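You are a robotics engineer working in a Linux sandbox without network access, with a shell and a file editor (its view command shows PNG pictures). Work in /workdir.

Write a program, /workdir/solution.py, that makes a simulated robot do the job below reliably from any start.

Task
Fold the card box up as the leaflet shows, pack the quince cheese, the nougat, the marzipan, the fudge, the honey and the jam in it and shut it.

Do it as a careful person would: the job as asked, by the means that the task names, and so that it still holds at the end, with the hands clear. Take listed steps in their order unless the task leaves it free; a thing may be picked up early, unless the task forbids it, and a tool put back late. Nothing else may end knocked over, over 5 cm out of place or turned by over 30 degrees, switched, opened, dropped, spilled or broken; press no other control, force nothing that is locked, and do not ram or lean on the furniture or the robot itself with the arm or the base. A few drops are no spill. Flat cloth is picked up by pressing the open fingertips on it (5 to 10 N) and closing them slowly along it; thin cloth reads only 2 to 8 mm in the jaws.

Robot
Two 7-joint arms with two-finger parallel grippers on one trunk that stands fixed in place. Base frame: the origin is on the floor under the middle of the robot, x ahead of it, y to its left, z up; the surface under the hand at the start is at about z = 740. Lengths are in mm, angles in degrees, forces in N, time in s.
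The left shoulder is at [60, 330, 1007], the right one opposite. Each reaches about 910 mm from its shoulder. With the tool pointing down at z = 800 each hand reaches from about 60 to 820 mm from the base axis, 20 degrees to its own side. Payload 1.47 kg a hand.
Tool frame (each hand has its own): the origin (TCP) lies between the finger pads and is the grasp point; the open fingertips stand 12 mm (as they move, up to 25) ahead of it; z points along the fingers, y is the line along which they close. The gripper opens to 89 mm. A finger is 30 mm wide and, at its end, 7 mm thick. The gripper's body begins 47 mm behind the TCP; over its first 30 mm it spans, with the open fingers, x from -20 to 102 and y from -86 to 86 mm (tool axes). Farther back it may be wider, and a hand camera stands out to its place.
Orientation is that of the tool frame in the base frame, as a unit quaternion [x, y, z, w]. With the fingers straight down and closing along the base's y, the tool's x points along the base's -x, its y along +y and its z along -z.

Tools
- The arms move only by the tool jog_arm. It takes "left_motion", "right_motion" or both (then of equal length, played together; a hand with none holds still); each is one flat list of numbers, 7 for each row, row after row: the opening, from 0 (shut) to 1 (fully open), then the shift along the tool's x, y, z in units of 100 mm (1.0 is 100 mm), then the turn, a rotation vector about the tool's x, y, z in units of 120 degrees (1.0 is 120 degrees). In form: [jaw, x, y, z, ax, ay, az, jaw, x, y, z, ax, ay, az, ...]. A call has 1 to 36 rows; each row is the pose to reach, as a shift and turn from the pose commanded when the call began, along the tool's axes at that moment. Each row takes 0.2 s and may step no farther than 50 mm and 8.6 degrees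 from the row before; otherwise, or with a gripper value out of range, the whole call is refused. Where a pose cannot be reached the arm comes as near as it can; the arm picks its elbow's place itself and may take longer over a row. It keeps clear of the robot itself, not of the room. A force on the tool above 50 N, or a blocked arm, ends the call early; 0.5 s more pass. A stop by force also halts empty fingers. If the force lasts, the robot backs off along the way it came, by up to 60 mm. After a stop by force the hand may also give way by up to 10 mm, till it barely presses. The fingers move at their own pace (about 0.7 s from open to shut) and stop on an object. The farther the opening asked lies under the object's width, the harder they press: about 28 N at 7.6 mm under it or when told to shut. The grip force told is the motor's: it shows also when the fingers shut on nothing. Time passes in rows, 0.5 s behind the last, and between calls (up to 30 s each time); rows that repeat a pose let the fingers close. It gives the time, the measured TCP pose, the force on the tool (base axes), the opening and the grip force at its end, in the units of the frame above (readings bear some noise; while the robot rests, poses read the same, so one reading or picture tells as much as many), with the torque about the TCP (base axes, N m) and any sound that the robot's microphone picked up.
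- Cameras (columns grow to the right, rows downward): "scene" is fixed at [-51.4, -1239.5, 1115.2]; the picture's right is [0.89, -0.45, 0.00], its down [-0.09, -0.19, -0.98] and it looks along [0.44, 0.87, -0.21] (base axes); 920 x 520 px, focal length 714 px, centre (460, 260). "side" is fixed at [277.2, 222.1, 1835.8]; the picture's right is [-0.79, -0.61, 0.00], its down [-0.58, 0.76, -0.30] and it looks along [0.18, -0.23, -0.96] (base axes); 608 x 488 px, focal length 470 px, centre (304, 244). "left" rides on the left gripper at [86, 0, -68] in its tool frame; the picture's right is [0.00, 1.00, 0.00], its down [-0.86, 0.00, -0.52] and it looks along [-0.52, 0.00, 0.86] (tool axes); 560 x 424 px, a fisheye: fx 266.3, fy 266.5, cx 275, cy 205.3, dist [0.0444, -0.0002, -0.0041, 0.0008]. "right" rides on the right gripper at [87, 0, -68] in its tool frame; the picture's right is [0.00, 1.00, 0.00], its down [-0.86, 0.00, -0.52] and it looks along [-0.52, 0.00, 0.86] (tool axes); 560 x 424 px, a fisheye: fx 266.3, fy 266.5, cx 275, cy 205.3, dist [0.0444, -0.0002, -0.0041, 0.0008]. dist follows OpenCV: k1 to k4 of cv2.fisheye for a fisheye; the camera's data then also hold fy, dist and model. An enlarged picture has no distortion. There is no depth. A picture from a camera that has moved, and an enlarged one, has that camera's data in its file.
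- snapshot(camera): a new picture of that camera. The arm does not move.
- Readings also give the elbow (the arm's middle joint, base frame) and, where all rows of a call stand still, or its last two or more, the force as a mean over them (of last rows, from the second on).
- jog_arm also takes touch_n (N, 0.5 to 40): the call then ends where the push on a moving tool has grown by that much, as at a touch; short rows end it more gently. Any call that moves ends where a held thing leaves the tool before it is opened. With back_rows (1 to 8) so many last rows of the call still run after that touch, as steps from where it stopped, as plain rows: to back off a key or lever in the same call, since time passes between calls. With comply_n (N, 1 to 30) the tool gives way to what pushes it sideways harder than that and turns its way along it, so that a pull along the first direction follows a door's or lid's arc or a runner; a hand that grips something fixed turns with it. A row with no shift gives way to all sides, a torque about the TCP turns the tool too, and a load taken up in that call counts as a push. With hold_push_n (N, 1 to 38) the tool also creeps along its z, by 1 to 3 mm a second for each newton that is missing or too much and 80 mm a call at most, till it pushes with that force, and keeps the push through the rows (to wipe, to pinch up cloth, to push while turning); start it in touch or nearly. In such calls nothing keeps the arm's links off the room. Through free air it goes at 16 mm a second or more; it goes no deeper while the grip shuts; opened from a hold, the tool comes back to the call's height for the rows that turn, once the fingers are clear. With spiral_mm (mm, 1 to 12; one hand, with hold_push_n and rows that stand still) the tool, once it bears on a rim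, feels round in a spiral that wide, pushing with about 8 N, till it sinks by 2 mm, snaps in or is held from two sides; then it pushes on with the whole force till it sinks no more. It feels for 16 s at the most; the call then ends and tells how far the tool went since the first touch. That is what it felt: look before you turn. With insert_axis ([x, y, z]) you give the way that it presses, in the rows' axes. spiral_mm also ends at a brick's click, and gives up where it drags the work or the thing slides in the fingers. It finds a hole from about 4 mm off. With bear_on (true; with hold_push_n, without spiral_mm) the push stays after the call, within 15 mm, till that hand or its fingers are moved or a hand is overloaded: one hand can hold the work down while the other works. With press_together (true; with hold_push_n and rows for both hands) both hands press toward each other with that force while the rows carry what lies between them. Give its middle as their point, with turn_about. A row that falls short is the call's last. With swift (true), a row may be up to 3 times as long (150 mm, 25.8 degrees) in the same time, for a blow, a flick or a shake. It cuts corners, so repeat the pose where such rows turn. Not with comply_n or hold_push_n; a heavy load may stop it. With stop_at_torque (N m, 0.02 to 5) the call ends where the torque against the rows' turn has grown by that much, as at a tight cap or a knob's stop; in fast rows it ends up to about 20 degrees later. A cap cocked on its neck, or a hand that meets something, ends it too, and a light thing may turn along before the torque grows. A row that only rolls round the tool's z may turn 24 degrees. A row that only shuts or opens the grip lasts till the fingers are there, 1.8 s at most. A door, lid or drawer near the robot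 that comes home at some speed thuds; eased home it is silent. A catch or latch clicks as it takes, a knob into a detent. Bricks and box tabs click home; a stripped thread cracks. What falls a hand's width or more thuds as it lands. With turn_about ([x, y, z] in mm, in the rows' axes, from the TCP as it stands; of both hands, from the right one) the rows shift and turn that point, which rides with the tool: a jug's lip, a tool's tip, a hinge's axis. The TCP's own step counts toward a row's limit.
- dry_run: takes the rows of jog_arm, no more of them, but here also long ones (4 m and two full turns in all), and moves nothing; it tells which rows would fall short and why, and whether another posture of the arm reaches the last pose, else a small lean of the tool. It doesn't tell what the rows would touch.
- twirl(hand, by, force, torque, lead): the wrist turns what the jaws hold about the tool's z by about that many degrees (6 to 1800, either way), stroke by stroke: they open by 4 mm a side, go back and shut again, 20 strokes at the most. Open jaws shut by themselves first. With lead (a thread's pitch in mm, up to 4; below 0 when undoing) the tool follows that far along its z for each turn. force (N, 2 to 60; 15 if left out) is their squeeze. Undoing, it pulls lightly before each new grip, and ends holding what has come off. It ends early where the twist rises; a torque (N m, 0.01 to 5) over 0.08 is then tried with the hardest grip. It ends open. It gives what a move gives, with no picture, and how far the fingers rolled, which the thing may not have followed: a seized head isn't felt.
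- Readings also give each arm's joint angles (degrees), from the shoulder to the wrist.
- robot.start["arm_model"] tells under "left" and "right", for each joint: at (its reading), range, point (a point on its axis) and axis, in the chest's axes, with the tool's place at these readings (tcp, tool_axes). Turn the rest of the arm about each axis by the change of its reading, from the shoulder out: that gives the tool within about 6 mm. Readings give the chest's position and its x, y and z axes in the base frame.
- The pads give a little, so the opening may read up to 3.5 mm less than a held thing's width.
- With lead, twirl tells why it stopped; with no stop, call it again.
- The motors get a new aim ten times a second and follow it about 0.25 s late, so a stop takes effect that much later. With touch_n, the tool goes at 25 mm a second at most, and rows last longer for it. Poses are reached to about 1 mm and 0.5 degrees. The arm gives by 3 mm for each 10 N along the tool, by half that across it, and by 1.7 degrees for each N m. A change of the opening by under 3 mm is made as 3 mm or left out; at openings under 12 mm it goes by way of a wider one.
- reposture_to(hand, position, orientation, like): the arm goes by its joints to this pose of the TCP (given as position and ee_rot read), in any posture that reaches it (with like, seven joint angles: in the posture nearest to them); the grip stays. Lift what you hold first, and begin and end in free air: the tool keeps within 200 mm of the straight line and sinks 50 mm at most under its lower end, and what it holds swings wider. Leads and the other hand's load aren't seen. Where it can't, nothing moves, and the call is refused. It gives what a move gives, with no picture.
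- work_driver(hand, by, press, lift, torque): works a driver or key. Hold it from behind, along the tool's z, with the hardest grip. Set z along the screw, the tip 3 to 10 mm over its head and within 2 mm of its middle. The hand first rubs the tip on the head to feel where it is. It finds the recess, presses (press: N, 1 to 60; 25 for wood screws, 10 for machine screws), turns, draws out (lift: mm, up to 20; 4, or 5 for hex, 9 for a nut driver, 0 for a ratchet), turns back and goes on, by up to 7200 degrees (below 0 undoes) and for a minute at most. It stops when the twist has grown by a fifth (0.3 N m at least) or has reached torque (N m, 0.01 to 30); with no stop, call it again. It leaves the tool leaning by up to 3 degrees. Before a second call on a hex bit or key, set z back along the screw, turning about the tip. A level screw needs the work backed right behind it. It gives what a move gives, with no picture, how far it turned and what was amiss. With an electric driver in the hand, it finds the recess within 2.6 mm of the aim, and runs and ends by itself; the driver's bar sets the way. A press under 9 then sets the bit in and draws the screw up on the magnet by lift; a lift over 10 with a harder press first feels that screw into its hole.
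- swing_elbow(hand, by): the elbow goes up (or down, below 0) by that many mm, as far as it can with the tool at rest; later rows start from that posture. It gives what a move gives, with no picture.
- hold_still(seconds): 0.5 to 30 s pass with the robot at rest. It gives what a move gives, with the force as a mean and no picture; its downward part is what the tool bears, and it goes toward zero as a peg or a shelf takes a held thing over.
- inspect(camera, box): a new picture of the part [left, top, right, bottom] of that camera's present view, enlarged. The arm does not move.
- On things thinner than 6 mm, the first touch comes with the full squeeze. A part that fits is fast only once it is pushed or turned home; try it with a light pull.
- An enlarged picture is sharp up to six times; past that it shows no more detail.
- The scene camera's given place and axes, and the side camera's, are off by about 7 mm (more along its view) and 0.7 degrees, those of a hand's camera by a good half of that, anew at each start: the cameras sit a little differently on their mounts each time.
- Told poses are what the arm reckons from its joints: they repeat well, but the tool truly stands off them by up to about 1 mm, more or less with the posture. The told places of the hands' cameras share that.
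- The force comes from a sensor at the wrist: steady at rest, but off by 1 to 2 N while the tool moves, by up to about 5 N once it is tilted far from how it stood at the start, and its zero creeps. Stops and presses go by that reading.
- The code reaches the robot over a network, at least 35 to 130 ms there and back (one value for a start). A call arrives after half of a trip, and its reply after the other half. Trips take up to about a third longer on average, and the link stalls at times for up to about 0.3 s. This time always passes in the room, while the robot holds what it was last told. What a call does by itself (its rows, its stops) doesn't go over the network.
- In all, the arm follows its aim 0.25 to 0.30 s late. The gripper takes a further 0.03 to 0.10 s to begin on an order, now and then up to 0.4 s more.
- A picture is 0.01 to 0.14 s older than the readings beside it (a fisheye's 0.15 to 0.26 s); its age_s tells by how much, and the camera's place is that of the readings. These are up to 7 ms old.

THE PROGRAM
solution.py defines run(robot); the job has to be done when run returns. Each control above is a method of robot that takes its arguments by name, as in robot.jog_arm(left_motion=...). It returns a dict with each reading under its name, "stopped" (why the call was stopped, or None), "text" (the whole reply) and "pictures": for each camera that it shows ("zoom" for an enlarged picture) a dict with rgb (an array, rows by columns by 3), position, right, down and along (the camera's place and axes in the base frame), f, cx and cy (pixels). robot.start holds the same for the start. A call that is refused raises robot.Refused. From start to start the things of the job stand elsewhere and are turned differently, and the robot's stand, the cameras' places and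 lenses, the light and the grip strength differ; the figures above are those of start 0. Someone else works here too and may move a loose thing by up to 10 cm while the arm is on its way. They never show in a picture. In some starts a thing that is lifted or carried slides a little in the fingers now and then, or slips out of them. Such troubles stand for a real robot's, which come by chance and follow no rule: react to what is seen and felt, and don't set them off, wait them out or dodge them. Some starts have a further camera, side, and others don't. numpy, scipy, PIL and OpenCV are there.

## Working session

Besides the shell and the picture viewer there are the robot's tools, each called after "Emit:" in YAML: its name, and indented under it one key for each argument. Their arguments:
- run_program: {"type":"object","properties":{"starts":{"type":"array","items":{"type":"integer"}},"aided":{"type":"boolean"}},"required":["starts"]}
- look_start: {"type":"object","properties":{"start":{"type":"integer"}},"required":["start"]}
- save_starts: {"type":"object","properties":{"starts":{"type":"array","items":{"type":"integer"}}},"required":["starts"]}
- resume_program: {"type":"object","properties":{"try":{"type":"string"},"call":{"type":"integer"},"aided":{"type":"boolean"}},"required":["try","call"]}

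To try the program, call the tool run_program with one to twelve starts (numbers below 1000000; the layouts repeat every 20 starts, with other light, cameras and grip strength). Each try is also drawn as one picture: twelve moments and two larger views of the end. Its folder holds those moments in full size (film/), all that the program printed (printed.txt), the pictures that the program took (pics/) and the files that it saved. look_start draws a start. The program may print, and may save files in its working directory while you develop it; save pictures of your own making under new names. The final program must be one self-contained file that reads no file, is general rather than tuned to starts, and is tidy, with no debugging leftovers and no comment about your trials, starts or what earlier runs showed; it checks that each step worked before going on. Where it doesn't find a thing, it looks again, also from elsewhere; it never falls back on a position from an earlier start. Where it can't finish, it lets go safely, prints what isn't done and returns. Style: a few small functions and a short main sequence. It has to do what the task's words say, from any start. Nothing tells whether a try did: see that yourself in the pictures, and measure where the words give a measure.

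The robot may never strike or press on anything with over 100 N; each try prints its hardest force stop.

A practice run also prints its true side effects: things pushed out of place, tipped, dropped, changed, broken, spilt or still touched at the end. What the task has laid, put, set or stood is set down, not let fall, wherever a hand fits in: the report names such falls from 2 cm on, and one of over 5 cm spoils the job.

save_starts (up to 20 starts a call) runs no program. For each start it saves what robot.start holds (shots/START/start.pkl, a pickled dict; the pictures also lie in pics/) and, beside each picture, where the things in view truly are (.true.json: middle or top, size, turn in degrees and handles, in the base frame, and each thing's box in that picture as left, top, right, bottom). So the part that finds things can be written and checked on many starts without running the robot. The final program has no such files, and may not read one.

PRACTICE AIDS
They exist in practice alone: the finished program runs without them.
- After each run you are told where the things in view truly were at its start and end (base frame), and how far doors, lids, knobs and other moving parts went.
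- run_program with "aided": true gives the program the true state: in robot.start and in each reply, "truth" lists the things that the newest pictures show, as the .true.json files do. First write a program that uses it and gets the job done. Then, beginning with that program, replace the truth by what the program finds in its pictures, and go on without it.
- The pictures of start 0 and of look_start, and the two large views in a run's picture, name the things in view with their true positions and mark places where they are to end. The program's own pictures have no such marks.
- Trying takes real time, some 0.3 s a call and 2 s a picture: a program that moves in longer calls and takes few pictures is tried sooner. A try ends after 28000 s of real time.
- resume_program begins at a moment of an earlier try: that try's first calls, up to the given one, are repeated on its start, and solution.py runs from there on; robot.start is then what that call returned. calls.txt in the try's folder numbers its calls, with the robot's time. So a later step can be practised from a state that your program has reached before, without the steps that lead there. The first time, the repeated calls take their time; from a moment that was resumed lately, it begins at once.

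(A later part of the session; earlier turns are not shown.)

```bash
cd /workdir; cat src/d_fold.py
```

```text
# ---------------------------------------------------------------- moving the box

def feel_table(bench):
    """Touches the blank to learn the table's height."""
    arms, box = bench.arms, bench.box
    arms.travel('right', box.pose((0, -40, 100), -30))
    if not arms.go({'right': box.pose((0, -40, -20), -30)}, touch=3):
        raise Failed('the table was not felt')
    level = arms.measured('right').p[2] - finger_reach(0) - CARD
    bench.box = replace(box, origin=vec(*box.origin[:2], level))


def way_to(box, goal):
    return [box.toward(goal, part) for part in np.linspace(0, 1, 7)[1:]]


def is_at(box, goal):
    return np.linalg.norm(box.origin - goal.origin) < 20 and abs(box.yaw - goal.yaw) < 4


def slide_blank(arms, box, goal):
    """Slides the flat blank with a fingertip of each hand."""
    def tip(hand, frame, z=CARD, force=0):
        spot = (0, 250 if hand == 'left' else -40, z)
        return frame.pose(spot, SIDE[hand] * 60, lean=(0, SIDE[hand] * 8), push=-Z * force)

    for hand in SIDE:
        arms.travel(hand, tip(hand, box, 100))
    arms.go({hand: tip(hand, box, 14) for hand in SIDE})
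    arms.go({hand: tip(hand, box, force=10) for hand in SIDE}, 40)
    arms.go({hand: [tip(hand, frame, force=10) for frame in way_to(box, goal)] for hand in SIDE}, 60)
    arms.go({hand: [tip(hand, goal), tip(hand, goal, 20)] for hand in SIDE}, 40)


def front_grip(box, z=18, opening=0, force=0):
    return box.pose((0, -88, z), opening=opening, push=-Z * force)


def take_front(arms, box, force=0):
    """The right hand pinches the front wall, and presses the box down by it."""
    arms.travel('right', front_grip(box, 110))
    arms.go({'right': [front_grip(box, 80, 36), front_grip(box, 18, 36), *[front_grip(box)] * 4]}, 120)
    if not arms.holds('right'):
        raise Failed('the front wall was missed')
    arms.go({'right': front_grip(box, force=force)})


def slide_box(arms, box, goal):
    take_front(arms, box)
    arms.go({'right': [front_grip(frame) for frame in way_to(box, goal)]}, 60)


# ---------------------------------------------------------------- folding

def pin_down(arms, box, hand, spot, lean, force, yaw=180):
    """Presses the card on the table with shut fingers; returns the pose that does so."""
    def tip(z, push=0):
        return box.pose((*spot, z), yaw, (0, lean), push=-Z * push)

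    arms.travel(hand, tip(100))
    arms.go({hand: tip(14)})
    arms.go({hand: [tip(5.5), tip(5.5, 18)]}, 40)
    pin = Pose(arms.measured(hand).p, tip(0).axes, 0, -Z * 24)
    arms.go({hand: pin})
    pin.push = pin.push * force / max(arms.force(hand)[2], 21)
    arms.go({hand: pin})
    return pin


@dataclass
class Flap:
    """A panel that one hand folds up with its outer finger, while the other hand pins the card down."""
    arms: Arms
    box: Frame
    pin: Pose
    hinge: np.ndarray
    out: np.ndarray
    length: float
    hand: str
    yaw: float
    opening: float = 60

    def pad(self, reach, z, lean=5, push=NO_PUSH, opening=None):
        """The outer finger's pad this far out from the crease and this high."""
        return self.box.pose(self.hinge + self.out * reach + Z * z, self.yaw, self.out[:2] * lean,
                             self.opening if opening is None else opening, self.out, push)

    def behind(self, angle, radius, lean, force):
        """The pad on the back of the panel, which stands at that angle."""
        normal = arc(self.out, angle + 90)
        spot = radius * arc(self.out, angle) + (Z - normal) * CARD / 2
        return self.pad(spot @ self.out, spot[2], lean, force * normal)

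    def go(self, way, speed=60):
        """Goes this way, and braces the pinning hand against what it pushes with."""
        pins = [replace(self.pin, push=self.pin.push - 0.6 * pose.push * (1, 1, 0)) for pose in way]
        self.arms.go({self.hand: way, other_hand(self.hand): pins}, speed)

    def bend(self, *stages, speed=60):
        self.go([self.behind(*stage) for stage in stages], speed)

    def approach(self, stand_off=9):
        self.arms.travel(self.hand, self.pad(self.length + stand_off, 100))
        self.arms.go({self.hand: [self.pad(self.length + stand_off, z) for z in (40, 8)]})

    def lift(self, force, top=75, fade=(1, 0.75, 0.5, 0.25), lag=(0, 2, 6)):
        """Presses on the flat panel's edge, so that friction takes the edge up along its arc."""
        edge = self.pad(self.length, 0, push=-2 * Z - force * self.out)
        self.go([self.pad(self.length + 9, 0, push=-2 * Z), self.pad(self.length, 0, push=-2 * Z), edge], 40)
        offset = (self.arms.measured(self.hand).p - edge.p) @ self.box.axes @ self.out
        way = []
        for angle in [angle for angle in (0, 6, 12, 19, 26, 33, 40, 47, 54, 62, 75) if angle <= top]:
            c, s = cos_sin(angle)
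            push = (4 * min(1, angle / 12) * arc(self.out, angle + 90)
                    - force * np.interp(angle, (12, 28, 45, 75), fade) * arc(self.out, angle))
            height = self.length * s - np.interp(angle, (45, 62, 75), lag)
            way.append(self.pad(self.length * c + offset, height, push=push))
        self.go(way)

    def stand_up(self, angle, force, **lifting):
        """Brings the panel from this angle to nearly upright."""
        self.approach()
        if angle < 30:
            self.lift(force, **lifting)
        else:
            self.bend((angle - 15, self.length - 6, 5, 0), (75, self.length - 8, 5, 4))


def fold_side(arms, box, s):
    """Folds a side wall far over, so that it springs back to upright."""
    pin = pin_down(arms, box, 'left', (-s * 66, 35), 22, 30, 100 - s * 55)
    side = Flap(arms, box, pin, vec(s * 106.5, -10, 0), s * U, 51.5, 'right', -90)
    side.stand_up(box.folds.get(('side', s), 0), 18)
    side.bend((90, 38, 8, 6), (110, 38, 14, 6), (131, 40, 20, 6))
    side.bend((140, 42, 16, 14), (147, 42, 14, 14), speed=40)
    arms.wait(2)
    side.bend((147, 42, 14, 9))
    arms.wait(5)
    side.bend((130, 42, 14, 5), (105, 40, 12, 3), (75, 45, 8, 0), (55, 48, 8, 0), speed=80)


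def fold_ear(arms, box, hand, s, e, angle, seconds):
    """Sweeps an ear in with shut fingers, then opens them astride the side wall and bends the ear far over."""
    def sweep(angle, radius, z=7):
        c, n = cos_sin(angle)
        along, inward = vec(-s * n, e * c, 0), vec(-s * c, -e * n, 0)
        tip = vec(s * 106.5, e * 88, z) + radius * along - 16.5 * inward
        return box.pose(tip, e * (90 - s * (90 - max(angle, 0))), -8 * inward[:2])

    def astride(u, v, opening, z=20):
        return box.pose((s * u, e * (v + 15), z), e * 90, opening=opening, pad=-s * U)

    u, v = vec(106.5, 88) + vec(*cos_sin(angle)) @ [[1.5, 34], [-34, 1.5]]
    arms.travel(hand, sweep(-35, 46, 110))
    arms.go({hand: sweep(-35, 46)})
    arms.go({hand: [sweep(-10, 46), sweep(15, 46), sweep(35, 44), sweep(60, 36), sweep(80, 28, 9),
                    astride(82, 93, 10, 14), astride(84, 93, 25, 18), *[astride(84, 93, 38)] * 3]}, 80)
    arms.go({hand: [astride(86, 80, 38), astride(86, 78, 26), astride(88, 62, 23), astride(u, v, 110 - u)]}, 80)
    arms.wait(seconds)
    arms.go({hand: [astride(86, 70, 25), astride(86, 88, 25), astride(86, 112, 25), astride(86, 112, 25, 110)]}, 80)
    arms.go({hand: [astride(86, 112, 0, 110)] * 2})


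def fold_front_ear(arms, box, s):
    pin_down(arms, box, 'left', (0, 60), 28, 28)
    fold_ear(arms, box, 'right', s, -1, 148, 2)


def fold_back_ear(arms, box, s):
    take_front(arms, box, 15)
    fold_ear(arms, box, 'left', s, 1, 164, 8)


def fold_inner_wall(arms, box):
    """Creases the front's inner wall beforehand, so that it will roll over the wall."""
    pin = pin_down(arms, box, 'left', (0, 60), 28, 32)
    inner = Flap(arms, box, pin, vec(0, -143.5, 0), -V, 53.5, 'right', 180, 86)
    inner.stand_up(box.folds.get('rim', 0), 20, fade=(1, 0.45, 0.2, 0), lag=(0, 1, 4))
    inner.bend((90, 42, 10, 5), (110, 40, 16, 5), (128, 40, 20, 5))
    arms.wait(4)
    inner.bend((100, 40, 12, 3), (65, 45, 8, 0), (45, 48, 8, 0), speed=80)


def roll_front(arms, box):
    """Stands the front wall up, rolls its inner wall over the ears and presses the tabs into their slots."""
    def span(outer, inner, z, lean, push):
        """The outer finger `outer` mm inside the crease, the inner one at `inner` and height z."""
        c, s = cos_sin(lean)
        return wall.pad(-outer, z - (inner - outer) * s / c, lean, vec(0, *push), (inner - outer) / c)

    pin = pin_down(arms, box, 'left', (0, 60), 28, 32)
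    wall = Flap(arms, box, pin, vec(0, -91.5, 0), -V, 55, 'right', 180, 86)
    angle = box.folds.get('front', 0)
    if angle < 30:
        wall.approach(40)
        wall.lift(18, top=62)
    else:
        wall.approach(55 * cos_sin(angle)[0] - 38)
        wall.bend((angle - 10, 36, 5, 0), (70, 44, 8, 4))
    wall.go([wall.pad(15, 46, 12, vec(0, 5, 1)), wall.pad(5, 44, 20, 5 * V),
             *[wall.pad(5, 44, lean, 4 * V) for lean in (32, 45, 58)],
             *[wall.pad(5, 44, 58, 4 * V, opening) for opening in (76, 68, 68, 68, 68)]])
    for stage in ((-5, 34, 82, 44, (3, 0)), (-5, 36, 70, 33, (3, -2)), (-5, 35, 60, 24, (2, -4)),
                  (-4, 32, 50, 14, (2, -5)), (-3, 25, 38, 4, (2, -5)), (-2, 16, 26, 0, (1, -3))):
        wall.go([span(*stage)], 40)
    press_tabs(arms, box)


def press_tabs(arms, box):
    """Pinches the double wall low down, draws it up a little and eases off, till the tabs click home."""
    def go(*stages):
        arms.go({'right': [box.pose((0, inward - 91.5, z), 180, opening=opening, pad=-V)
                           for inward, z, opening in stages]}, 30)

    clicks = arms.clicks
    go((-3, 20, 27), (-3, 12, 31), (-3, 8, 31), *[(-2, 8, 22)] * 2, *[(0, 9, 14)] * 2, *[(3, 10, 8)] * 2)
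    for _ in range(4):
        go(*[(3, 10, 0)] * 3, *[(3, 13, 0)] * 2, *[(3, 17, 0)] * 2, (3, 12, 0))
        go(*[(-4, 12, 14)] * 3, *[(-6, 12, 18)] * 2)
        if arms.clicks > clicks:
            break
    go(*[(-12, 14, 30)] * 2)


def fold_wing(arms, box, s):
    pin = pin_down(arms, box, 'right', (-s * 55, 200), -25, 29)
    wing = Flap(arms, box, pin, vec(s * 102, 245, 0), s * U, 42.5, 'left', 270)
    wing.stand_up(box.folds.get(('wing', s), 0), 21)
    wing.bend((90, 29, 15, 5), (112, 29, 15, 8))
    arms.wait(2)
    wing.bend((100, 29, 15, 2), (80, 29, 15, 2), (45, 33, 12, 0), speed=80)


def fold_flap(arms, box):
    """Lifts the lid's flap, then bends it far over with shut fingers, so that it springs back to just past upright."""
    def shut_behind(angle, force=0, radius=35):
        normal = arc(V, angle + 90)
        tip = flap.hinge + radius * arc(V, angle) + (Z - normal) * CARD / 2 + 15 * V
        return box.pose(tip, 270, (0, 8), push=force * normal)

    pin = pin_down(arms, box, 'right', (0, 185), -30, 33)
    flap = Flap(arms, box, pin, vec(0, 315.5, 0), V, 43, 'left', 180)
    flap.stand_up(box.folds.get('flap', 0), 24)
    flap.bend((90, 32, 15, 5), (112, 32, 15, 8))
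    flap.bend((100, 32, 15, 2), (80, 32, 15, 2), (45, 34, 12, 0), speed=80)
    arms.rise('left', box.origin[2] + 110)
    beside = shut_behind(20, radius=52)
    arms.go({'left': [beside.shifted(70 * Z), beside]})
    flap.go([shut_behind(angle, 3) for angle in range(45, 155, 20)] + [shut_behind(165, 6)])
    arms.wait(7)
    flap.go([shut_behind(angle) for angle in (145, 125, 105, 85, 70)], 100)


def raise_lid(arms, box):
    """Lifts the lid by its flap, then pushes it over from below, so that the back wall stays well up."""
    hinge = vec(0, 91.5, CARD / 2)

    def at_flap(angle, opening, up=16, pull=0):
        tip = hinge + 224 * arc(V, angle) + up * arc(V, angle + 97)
        return box.pose(tip, 180, (0, -angle - 7), opening, push=pull * (arc(V, angle) + 0.4 * arc(V, angle + 90)))

    def under(tip, lean=50):
        return box.pose(tip, 180, (0, lean), 86, V)

    take_front(arms, box, 15)
    start = box.folds.get('back', 0)
    if start < 10:
        arms.travel('left', at_flap(0, 0, 110))
        arms.go({'left': [at_flap(0, 30, 80), at_flap(0, 30), *[at_flap(0, 0)] * 4]})
        if not arms.holds('left'):
            raise Failed('the flap was missed')
        arms.go({'left': [at_flap(angle, 0, pull=3) for angle in range(8, 49, 8)]}, 120)
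        arms.wait(3)
        arms.go({'left': [*[at_flap(angle, 0) for angle in (38, 30, 22, 14)],
                          *[at_flap(14, 40)] * 3, at_flap(14, 40, 55)]}, 150)
    else:
        arms.travel('left', under((0, 380, 200), 10))
    arms.go({'left': [under((0, 360, 100), 10), *[under((0, v, z), 45) for v, z in ((350, 40), (335, 14), (298, 14))]]})
    arms.go({'left': [*[under(hinge + 207 * arc(V, angle), 45) for angle in range(14, 45, 10)],
                      *[under(hinge + 205 * arc(V, angle)) for angle in range(54, 95, 10)],
                      under(hinge + 203 * arc(V, 105))]}, 120)
    arms.wait(7)
    arms.go({'left': [*[under(hinge + 205 * arc(V, angle)) for angle in range(95, 54, -10)],
                      under(hinge + 290 * arc(V, 50)), box.pose((0, 360, 220), 180, (0, 10), 60)]}, 150)


def crease(bench, action, name, expected, least, *which):
    """Folds one crease, till it rests at `least` degrees or more."""
    bench.attempt(lambda arms, box: action(arms, box, *which), lambda box: box.folds[name] >= least, {name: expected})


def slide(bench, action, goal):
    if not is_at(bench.box, goal):
        bench.attempt(lambda arms, box: action(arms, box, goal), lambda box: is_at(box, goal), goal=goal)


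def latch_front(bench):
    wall = dict.fromkeys(['front', 'rim', 'inner'], 90)
    bench.attempt(roll_front, lambda box: box.folds['front'] > 80 and box.folds['rim'] + box.folds['inner'] > 150, wall)
    bench.box = bench.box.folded(dict.fromkeys(bench.box.folds, 90))


def fold_tray(bench):
    for s in (1, -1):
        crease(bench, fold_side, ('side', s), 86, 70, s)
    for s in (1, -1):
        crease(bench, fold_front_ear, ('ear', s, -1), 80, 45, s)
    crease(bench, fold_inner_wall, 'rim', 65, 45)
    latch_front(bench)
    for s in (1, -1):
        crease(bench, fold_back_ear, ('ear', s, 1), 93, 45, s)


def fold_lid(bench):
    slide(bench, slide_box, bench.creasing_place)
    for s in (1, -1):
        crease(bench, fold_wing, ('wing', s), 63, 45, s)
    crease(bench, fold_flap, 'flap', 97, 88)
    bench.attempt(raise_lid, lambda box: box.folds['back'] >= 25, {'back': 37, 'lid': 6})
    slide(bench, slide_box, bench.packing_place)
```

```bash
cd /workdir; cat src/e_pack.py
```

```text
# ---------------------------------------------------------------- moving the sweets

OVER_WALLS = 63


@dataclass
class Grasp:
    """A hand on a sweet: the sweet's frame turned to the hand's yaw, and the width that the fingers span.

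    The fingers lean by `lean`, come down `slack` wider, and hold it `aside` of its middle and `high` over its foot.
    """
    name: str
    hand: str
    frame: Frame
    width: float
    lean: float
    slack: float
    aside: float
    high: float = 3

    @property
    def lengthwise(self):
        return self.width > self.frame.size[1]

    @property
    def lane(self):
        """Where along the box the sweet comes in; there is room for a finger between it and the front wall."""
        return self.frame.size[0] / 2 - 61

    def pose(self, z=0, slack=-5, frame=None):
        """The hand's pose with the sweet's foot at this height."""
        tip = (self.aside, 0, z + self.high + 0.26 * abs(self.lean))
        return (frame or self.frame).pose(tip, lean=(self.lean, 0), opening=min(self.width + slack, OPEN))


def distances(points, others):
    """From each point to the nearest of the others, seen from above."""
    others = np.reshape(others, (-1, 3))
    return np.linalg.norm(points[..., None, :2] - others[:, :2], axis=-1).min(axis=-1, initial=999)


def over_sweets(bench):
    return max(sweet.size[2] for sweet in bench.sweets.values()) + 10


def finger_room(bench, grasp):
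    """The gap between the open fingers and the tray's walls, or between their thinner tips and the other sweets."""
    def fingers(thick):
        return grasp.frame.at([(grasp.aside + u, side * ((grasp.width + grasp.slack) / 2 + v), 0)
                               for u, v, side in product((-15, 0, 15), (0, thick), (1, -1))])

    tips = fingers(7)
    gaps = [sweet.gap(tips, *sweet.size[:2], TIN[0] / 2 * (sweet.size == TIN))
            for name, sweet in bench.sweets.items() if name != grasp.name]
    return np.min([*gaps, wall_gap(bench.box, fingers(13)) * np.sign(wall_gap(bench.box, grasp.frame.origin))])


def awkwardness(bench, grasp):
    pose = grasp.pose()
    wrist = np.linalg.norm((pose.p - 250 * pose.axes[:, 2])[:2] - shoulder(grasp.hand))
    body = pose.p + np.array([(95, 0, -60), (0, 65, -50), (0, -65, -50), (-50, 0, -110)]) @ pose.axes.T
    u, v, _ = bench.box.local(body).T
    near_lid = np.clip(np.minimum(v - 110, 160 - abs(u)), 0, 50) * ('back' in bench.box.folds)
    near_leaflet = np.clip(10 - bench.room_at(body), 0, 50) * (body[:, 0] > bench.far - 20)
    turn, room = wrist_angle(grasp.hand, pose), finger_room(bench, grasp)
    return (8 * max(0, 10 - room) + 60 * max(0, 3 - room) + sum(near_lid + near_leaflet)
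            + 3 * max(0, wrist - 660, 235 - wrist) + abs(turn + 110) / 10 + 999 * (abs(turn) > 160)
            + abs(grasp.lean) + 30 * grasp.lengthwise + 6 * abs(grasp.aside) - 5 * grasp.slack)


def best_grasp(bench, name):
    sweet = bench.sweets[name]
    hand = 'left' if sweet.origin[1] > 0 else 'right'
    turns = range(0, 360, 15 if sweet.size == TIN else 90)
    leans = (0, -20, 20) if wall_gap(bench.box, sweet.origin) > 100 else (0,)
    grasps = [Grasp(name, hand, replace(sweet, yaw=sweet.yaw + turn), sweet.size[turn % 180 == 0], *manner)
              for turn, *manner in product(turns, leans, (16, 9), (0, -6, 6, -12, 12))]
    return min(grasps, key=lambda grasp: awkwardness(bench, grasp))


def find(bench, grasp, shift):
    """Looks for the sweet from above (by the walls, straight down), from higher up, then all over the table."""
    bench.rest(other_hand(grasp.hand))
    for pose in (grasp.pose(107), grasp.pose(257)):
        bench.arms.travel(grasp.hand, pose.shifted(-80 * pose.axes[:, 0] * by_box(bench.box, grasp.frame.origin)))
        if bench.note_sweets([bench.picture(grasp.hand)], grasp.name):
            return True
    return grasp.name in bench.note_sweets(bench.tour(shift))


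def sight(bench, name):
    """Chooses a grasp for the sweet, once it has been seen where it was expected."""
    for shift in (0, 15, 30, -15):
        expected = best_grasp(bench, name)
        with suppress(Failed):
            seen, grasp = find(bench, expected, shift), best_grasp(bench, name)
            if seen and grasp.hand == expected.hand and distances(grasp.frame.origin, expected.frame.origin) < 25:
                return grasp
    raise Failed(f'the {name} was not found')


def pick(bench, grasp):
    arms, hand, around = bench.arms, grasp.hand, grasp.pose(0, grasp.slack)
    if distances(arms.aim[hand].p, around.p) > 25:
        arms.travel(hand, grasp.pose(107))
    above = OVER_WALLS if by_box(bench.box, grasp.frame.origin) else over_sweets(bench)
    arms.go({hand: arms.swing(hand, around.shifted(87 * Z)) + [around.shifted(above * Z)]})
    arms.go({hand: around}, touch=4)
    grasp.high += max(0, arms.aim[hand].p[2] - around.p[2])
    arms.go({hand: [grasp.pose()] * 4})
    if not arms.holds(hand) or abs(arms.measured(hand).opening - grasp.width) > 5:
        raise Failed(f'the {grasp.name} was not gripped squarely')
    carry(bench, grasp, grasp.pose(over_sweets(bench)))
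    if by_box(bench.box, grasp.frame.origin):
        clear = doorway(bench, grasp, grasp.frame.yaw)[-1 if in_box(bench.box, grasp.frame.origin) else 0]
        carry(bench, grasp, clear)


def carry(bench, grasp, way, touch=None):
    """Carries the sweet, and keeps note of where it would be if it slipped."""
    arms = bench.arms
    try:
        arms.go({grasp.hand: way}, 150, touch, carrying=True)
    finally:
        below = bench.place(*arms.measured(grasp.hand).p[:2]).origin
        bench.sweets[grasp.name] = replace(bench.sweets[grasp.name], origin=below)
    if not arms.holds(grasp.hand):
        raise Failed(f'the {grasp.name} slipped out')


def set_down(bench, grasp, spot):
    """Lowers the sweet till it stands, and lets go; where something is in its way, lifts it again and says no."""
    arms, hand = bench.arms, grasp.hand
    carry(bench, grasp, grasp.pose(-grasp.high - 1, frame=spot), touch=3)
    if arms.measured(hand).p[2] > grasp.pose(13, frame=spot).p[2]:
        carry(bench, grasp, grasp.pose(over_sweets(bench), frame=spot))
        return False
    arms.go({hand: [replace(arms.sent[hand], opening=grasp.width + 6)] * 3 + [grasp.pose(87, 6, spot)]})
    bench.sweets[grasp.name] = replace(spot, yaw=spot.yaw + 90 * grasp.lengthwise, size=grasp.frame.size)
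    return True


def swept_card(bench):
    """Points of the card on its way to where it is needed next."""
    goal = bench.packing_place if bench.box.folds else bench.folding_place
    return np.vstack([face[::3] for frame in [bench.box, *way_to(bench.box, goal)] for face in card_faces(frame)[::2]])


def side_room(points):
    """How far these points are outside the strip that the hands and the card need."""
    return np.maximum(points[..., 1] - 410, -280 - points[..., 1])


def doorway(bench, grasp, yaw):
    """The poses that take the sweet in over the side wall, in front of the lid; it has room to turn at both ends."""
    low, inside = over_sweets(bench), min(60, 83 - grasp.width / 2)
    return [grasp.pose(z, frame=Frame(bench.box.at((-SIDE[grasp.hand] * u, grasp.lane, CARD)), yaw))
            for u, z in ((180, low), (180, OVER_WALLS), (inside, OVER_WALLS), (inside, low))]


def free_spot(bench, grasp):
    """Free table well to the side, within the hand's reach."""
    spots = bench.map[::2, ::2].reshape(-1, 3)
    spots = spots[(SIDE[grasp.hand] * spots[:, 1] > 200) & (bench.room_at(spots) > 30)]
    reach = np.linalg.norm(spots[:, :2] - shoulder(grasp.hand), axis=1)
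    others = [frame.origin for other, frame in bench.sweets.items() if other != grasp.name]
    margins = [2 * (bench.room_at(spots) - 55), side_room(spots) - 20, reach - 260, 2 * (600 - reach),
               3 * (distances(spots, swept_card(bench)) - 60), 3 * (distances(spots, others) - 100)]
    x, y, _ = spots[np.argmax(np.minimum(margins, 0).sum(axis=0) - distances(spots, grasp.frame.origin) / 20)]
    return bench.place(x, y, SIDE[grasp.hand] * 90)


def park(bench, grasp):
    """Sets the held sweet down well to the side."""
    arms, spot = bench.arms, free_spot(bench, grasp)
    if in_box(bench.box, arms.aim[grasp.hand].p):
        first, *way = doorway(bench, grasp, bench.box.yaw + 90)[::-1]
        carry(bench, grasp, arms.swing(grasp.hand, first) + way)
    carry(bench, grasp, arms.swing(grasp.hand, grasp.pose(over_sweets(bench), frame=spot)))
    if not set_down(bench, grasp, spot):
        raise Failed(f'there was no room for the {grasp.name}')


def put_in(bench, grasp):
    """Carries the held sweet in over the side wall and sets it in its place."""
    arms, box, (u, v, heading) = bench.arms, bench.box, SWEETS[grasp.name][2]
    yaw = box.yaw + heading + 180 * (heading == 0 and grasp.hand == 'left')
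    first, *way = doorway(bench, grasp, yaw)
    before, spot = (Frame(box.at((u, along, CARD)), yaw) for along in (grasp.lane, v))
    way += [grasp.pose(over_sweets(bench), frame=frame) for frame in (before, spot)]
    carry(bench, grasp, arms.swing(grasp.hand, first) + way)
    if set_down(bench, grasp, spot):
        bench.packed.add(grasp.name)
    else:
        park(bench, grasp)


def move_sweet(bench, name, packing):
    """One try at moving a sweet aside or into the box; one that is awkward to hold or fell in goes aside first."""
    arms, grasp = bench.arms, sight(bench, name)
    awkward = grasp.lean or grasp.lengthwise or in_box(bench.box, grasp.frame.origin)
    try:
        pick(bench, grasp)
        (put_in if packing and not awkward else park)(bench, grasp)
    except Failed as failure:
        print('Interrupted:', failure)
        bench.fallen.add(name)
        for hand in filter(arms.holds, SIDE):
            arms.go({hand: arms.aim[hand].shifted(Z * (bench.box.origin[2] + 22 - arms.aim[hand].p[2]))}, touch=3)
        bench.withdraw()


def make_room(bench):
    for _ in range(16):
        card, grasps = swept_card(bench), [best_grasp(bench, name) for name in SWEETS]
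        grasps = [grasp for grasp in grasps if side_room(grasp.frame.origin) < 0
                  or distances(grasp.frame.origin, card) < 50 or finger_room(bench, grasp) < 12]
        if not grasps:
            return
        move_sweet(bench, min(grasps, key=lambda grasp: awkwardness(bench, grasp)).name, False)
    raise Failed('the sweets could not be moved aside')


def count_in(bench):
    """Looks into the box from above, and all over the table if a sweet doesn't show."""
    bench.arms.travel('left', bench.box.pose((0, 60, 170), 90))
    if bench.note_sweets([bench.picture('left')]) != set(SWEETS):
        bench.note_sweets(bench.tour())
    bench.packed = {name for name, sweet in bench.sweets.items() if in_box(bench.box, sweet.origin)}


def pack(bench):
    for _ in range(24):
        move_sweet(bench, next(name for name in SWEETS if name not in bench.packed), True)
        bench.look()
        if len(bench.packed) == len(SWEETS):
            count_in(bench)
        if len(bench.packed) == len(SWEETS):
            return
    raise Failed('these are still outside: ' + ', '.join(set(SWEETS) - bench.packed))


# ---------------------------------------------------------------- shutting the lid

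# By the lid's slope: the hand's tilt, its heading back from sideways, its roll, and its opening.
CRADLES = np.array([(44, 55, 20, 12, 55), (70, 50, 20, 18, 42), (90, 45, 20, 25, 36), (110, 45, 20, 32, 34),
                    (135, 40, 20, 48, 37), (160, 38, 15, 62, 42), (180, 30, 1, 88, 50)], float)


def finger_surface(opening, side):
    return np.array([(x, side * (opening / 2 + outer * min(13.5, 7 + back * 0.55)), finger_reach(opening) - back)
                     for x in (-15, 0, 15) for outer in (0, 1) for back in range(50)])


def cradle(box, back, lid, along, aside=96, gap=0, wider=0):
    """Both hands astride the lid's edges, `along` mm from its crease: one finger on the lid, one on the wing."""
    slope = back + lid
    tilt, heading, roll, opening = (np.interp(slope, CRADLES[:, 0], column) for column in CRADLES.T[1:])
    opening += wider
    z = -arc(vec(*cos_sin(heading), 0), 90 - tilt)
    y = turned(-z * roll) @ np.cross(z, Z) / cos_sin(tilt)[1]
    axes, lid_axes = np.column_stack([np.cross(y, z), y, z]), turned(U * slope)
    on_lid, on_wing = (finger_surface(opening, side) @ axes.T @ lid_axes for side in (1, -1))
    offset = (vec(98 + 0.8 * wider, along, 0) - on_wing[on_wing[:, 0].argmin()]) * (1, 1, 0)
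    height = -CARD / 2 - gap - on_lid[on_lid[:, 0] + offset[0] < 103.5, 2].max()
    p = vec(0, 91.5, CARD / 2) + 51 * arc(V, back) + lid_axes @ (offset + (aside - 98, 0, height))
    mirror = np.diag([-1.0, 1, 1])
    return {'right': Pose(box.at(p), box.axes @ axes * (-1, -1, 1), opening),
            'left': Pose(box.at(mirror @ p), box.axes @ mirror @ axes * (-1, 1, 1), opening)}


def shut_lid(arms, box):
    """Swings the lid over with the wings squeezed in, and lets them and the flap slide down inside the walls.

    The fingers first slide toward the crease, which holds the box down, then away, which draws the back wall upright.
    """
    def go(speed, *stages, **options):
        poses = [cradle(box, *stage, **options) for stage in stages]
        arms.go({hand: [pose[hand] for pose in poses] for hand in SIDE}, speed)

    back, lid = box.folds['back'], box.folds['lid']
    for hand, side in SIDE.items():
        arms.travel(hand, box.pose((-side * 240, 100, 170), 90 + side * 250, (-side * 25, 0)))
    go(200, (back, lid, 105, 160, 8))
    go(80, (back, lid, 105, 120, 6), (back, lid, 105, 112, 2))
    go(80, *[(angle, lid + more, *rest) for angle, more, *rest in
             ((50, 2, 125, 112), (62, 4, 142, 108), (62, 4, 142), (75, 7, 134)) if angle > back])
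    go(80, (87, lid + 11, 127), *[(88, angle, along) for angle, along in
                                  ((26, 128), (36, 130), (48, 133), (58, 133), (68, 132)) if angle > lid + 11])
    go(30, *[(88, 68, 132)] * 3, wider=25)
    go(40, (90, 80, 128), (90, 90, 126), wider=25)
    arms.go({hand: arms.aim[hand].shifted(10 * (Z - SIDE[hand] * box.axes @ U)) for hand in SIDE})


def looks_shut(box):
    return box.folds['back'] + box.folds['lid'] > 140 and min(box.folds['wing', s] for s in (1, -1)) > 65


def press_lid(arms, box):
    """Presses the lid's front down; tells whether it came level with the walls."""
    def tip(z):
        return box.pose((0, -38, z), 60)

    arms.travel('right', tip(170))
    arms.go({'right': tip(53)}, touch=15)
    return arms.measured('right').p[2] < tip(58).p[2]


def shut(bench):
    for _ in range(3):
        bench.look(['back', 'lid'])
        bench.attempt(shut_lid, looks_shut, dict.fromkeys(['back', 'lid', ('wing', 1), ('wing', -1)], 90))
        if press_lid(bench.arms, bench.box):
            return bench.withdraw()
    raise Failed('the lid did not go home')


# ---------------------------------------------------------------- the job

def prepare(bench):
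    bench.survey()
    feel_table(bench)
    make_room(bench)
    bench.look()
    slide(bench, slide_blank, bench.folding_place)


def run(robot):
    bench = Bench(robot)
    steps = [(prepare, 'making room'), (fold_tray, 'folding the tray'), (fold_lid, 'folding the lid'),
             (pack, 'packing the sweets'), (shut, 'shutting the box')]
    for number, (step, _) in enumerate(steps):
        try:
            step(bench)
        except Failed as failure:
            print(f'Stopped, because {failure}. Not done:', ', '.join(name for _, name in steps[number:]))
            with suppress(Failed):
                bench.withdraw()
            return
    print('The box is folded, packed and shut.')
```

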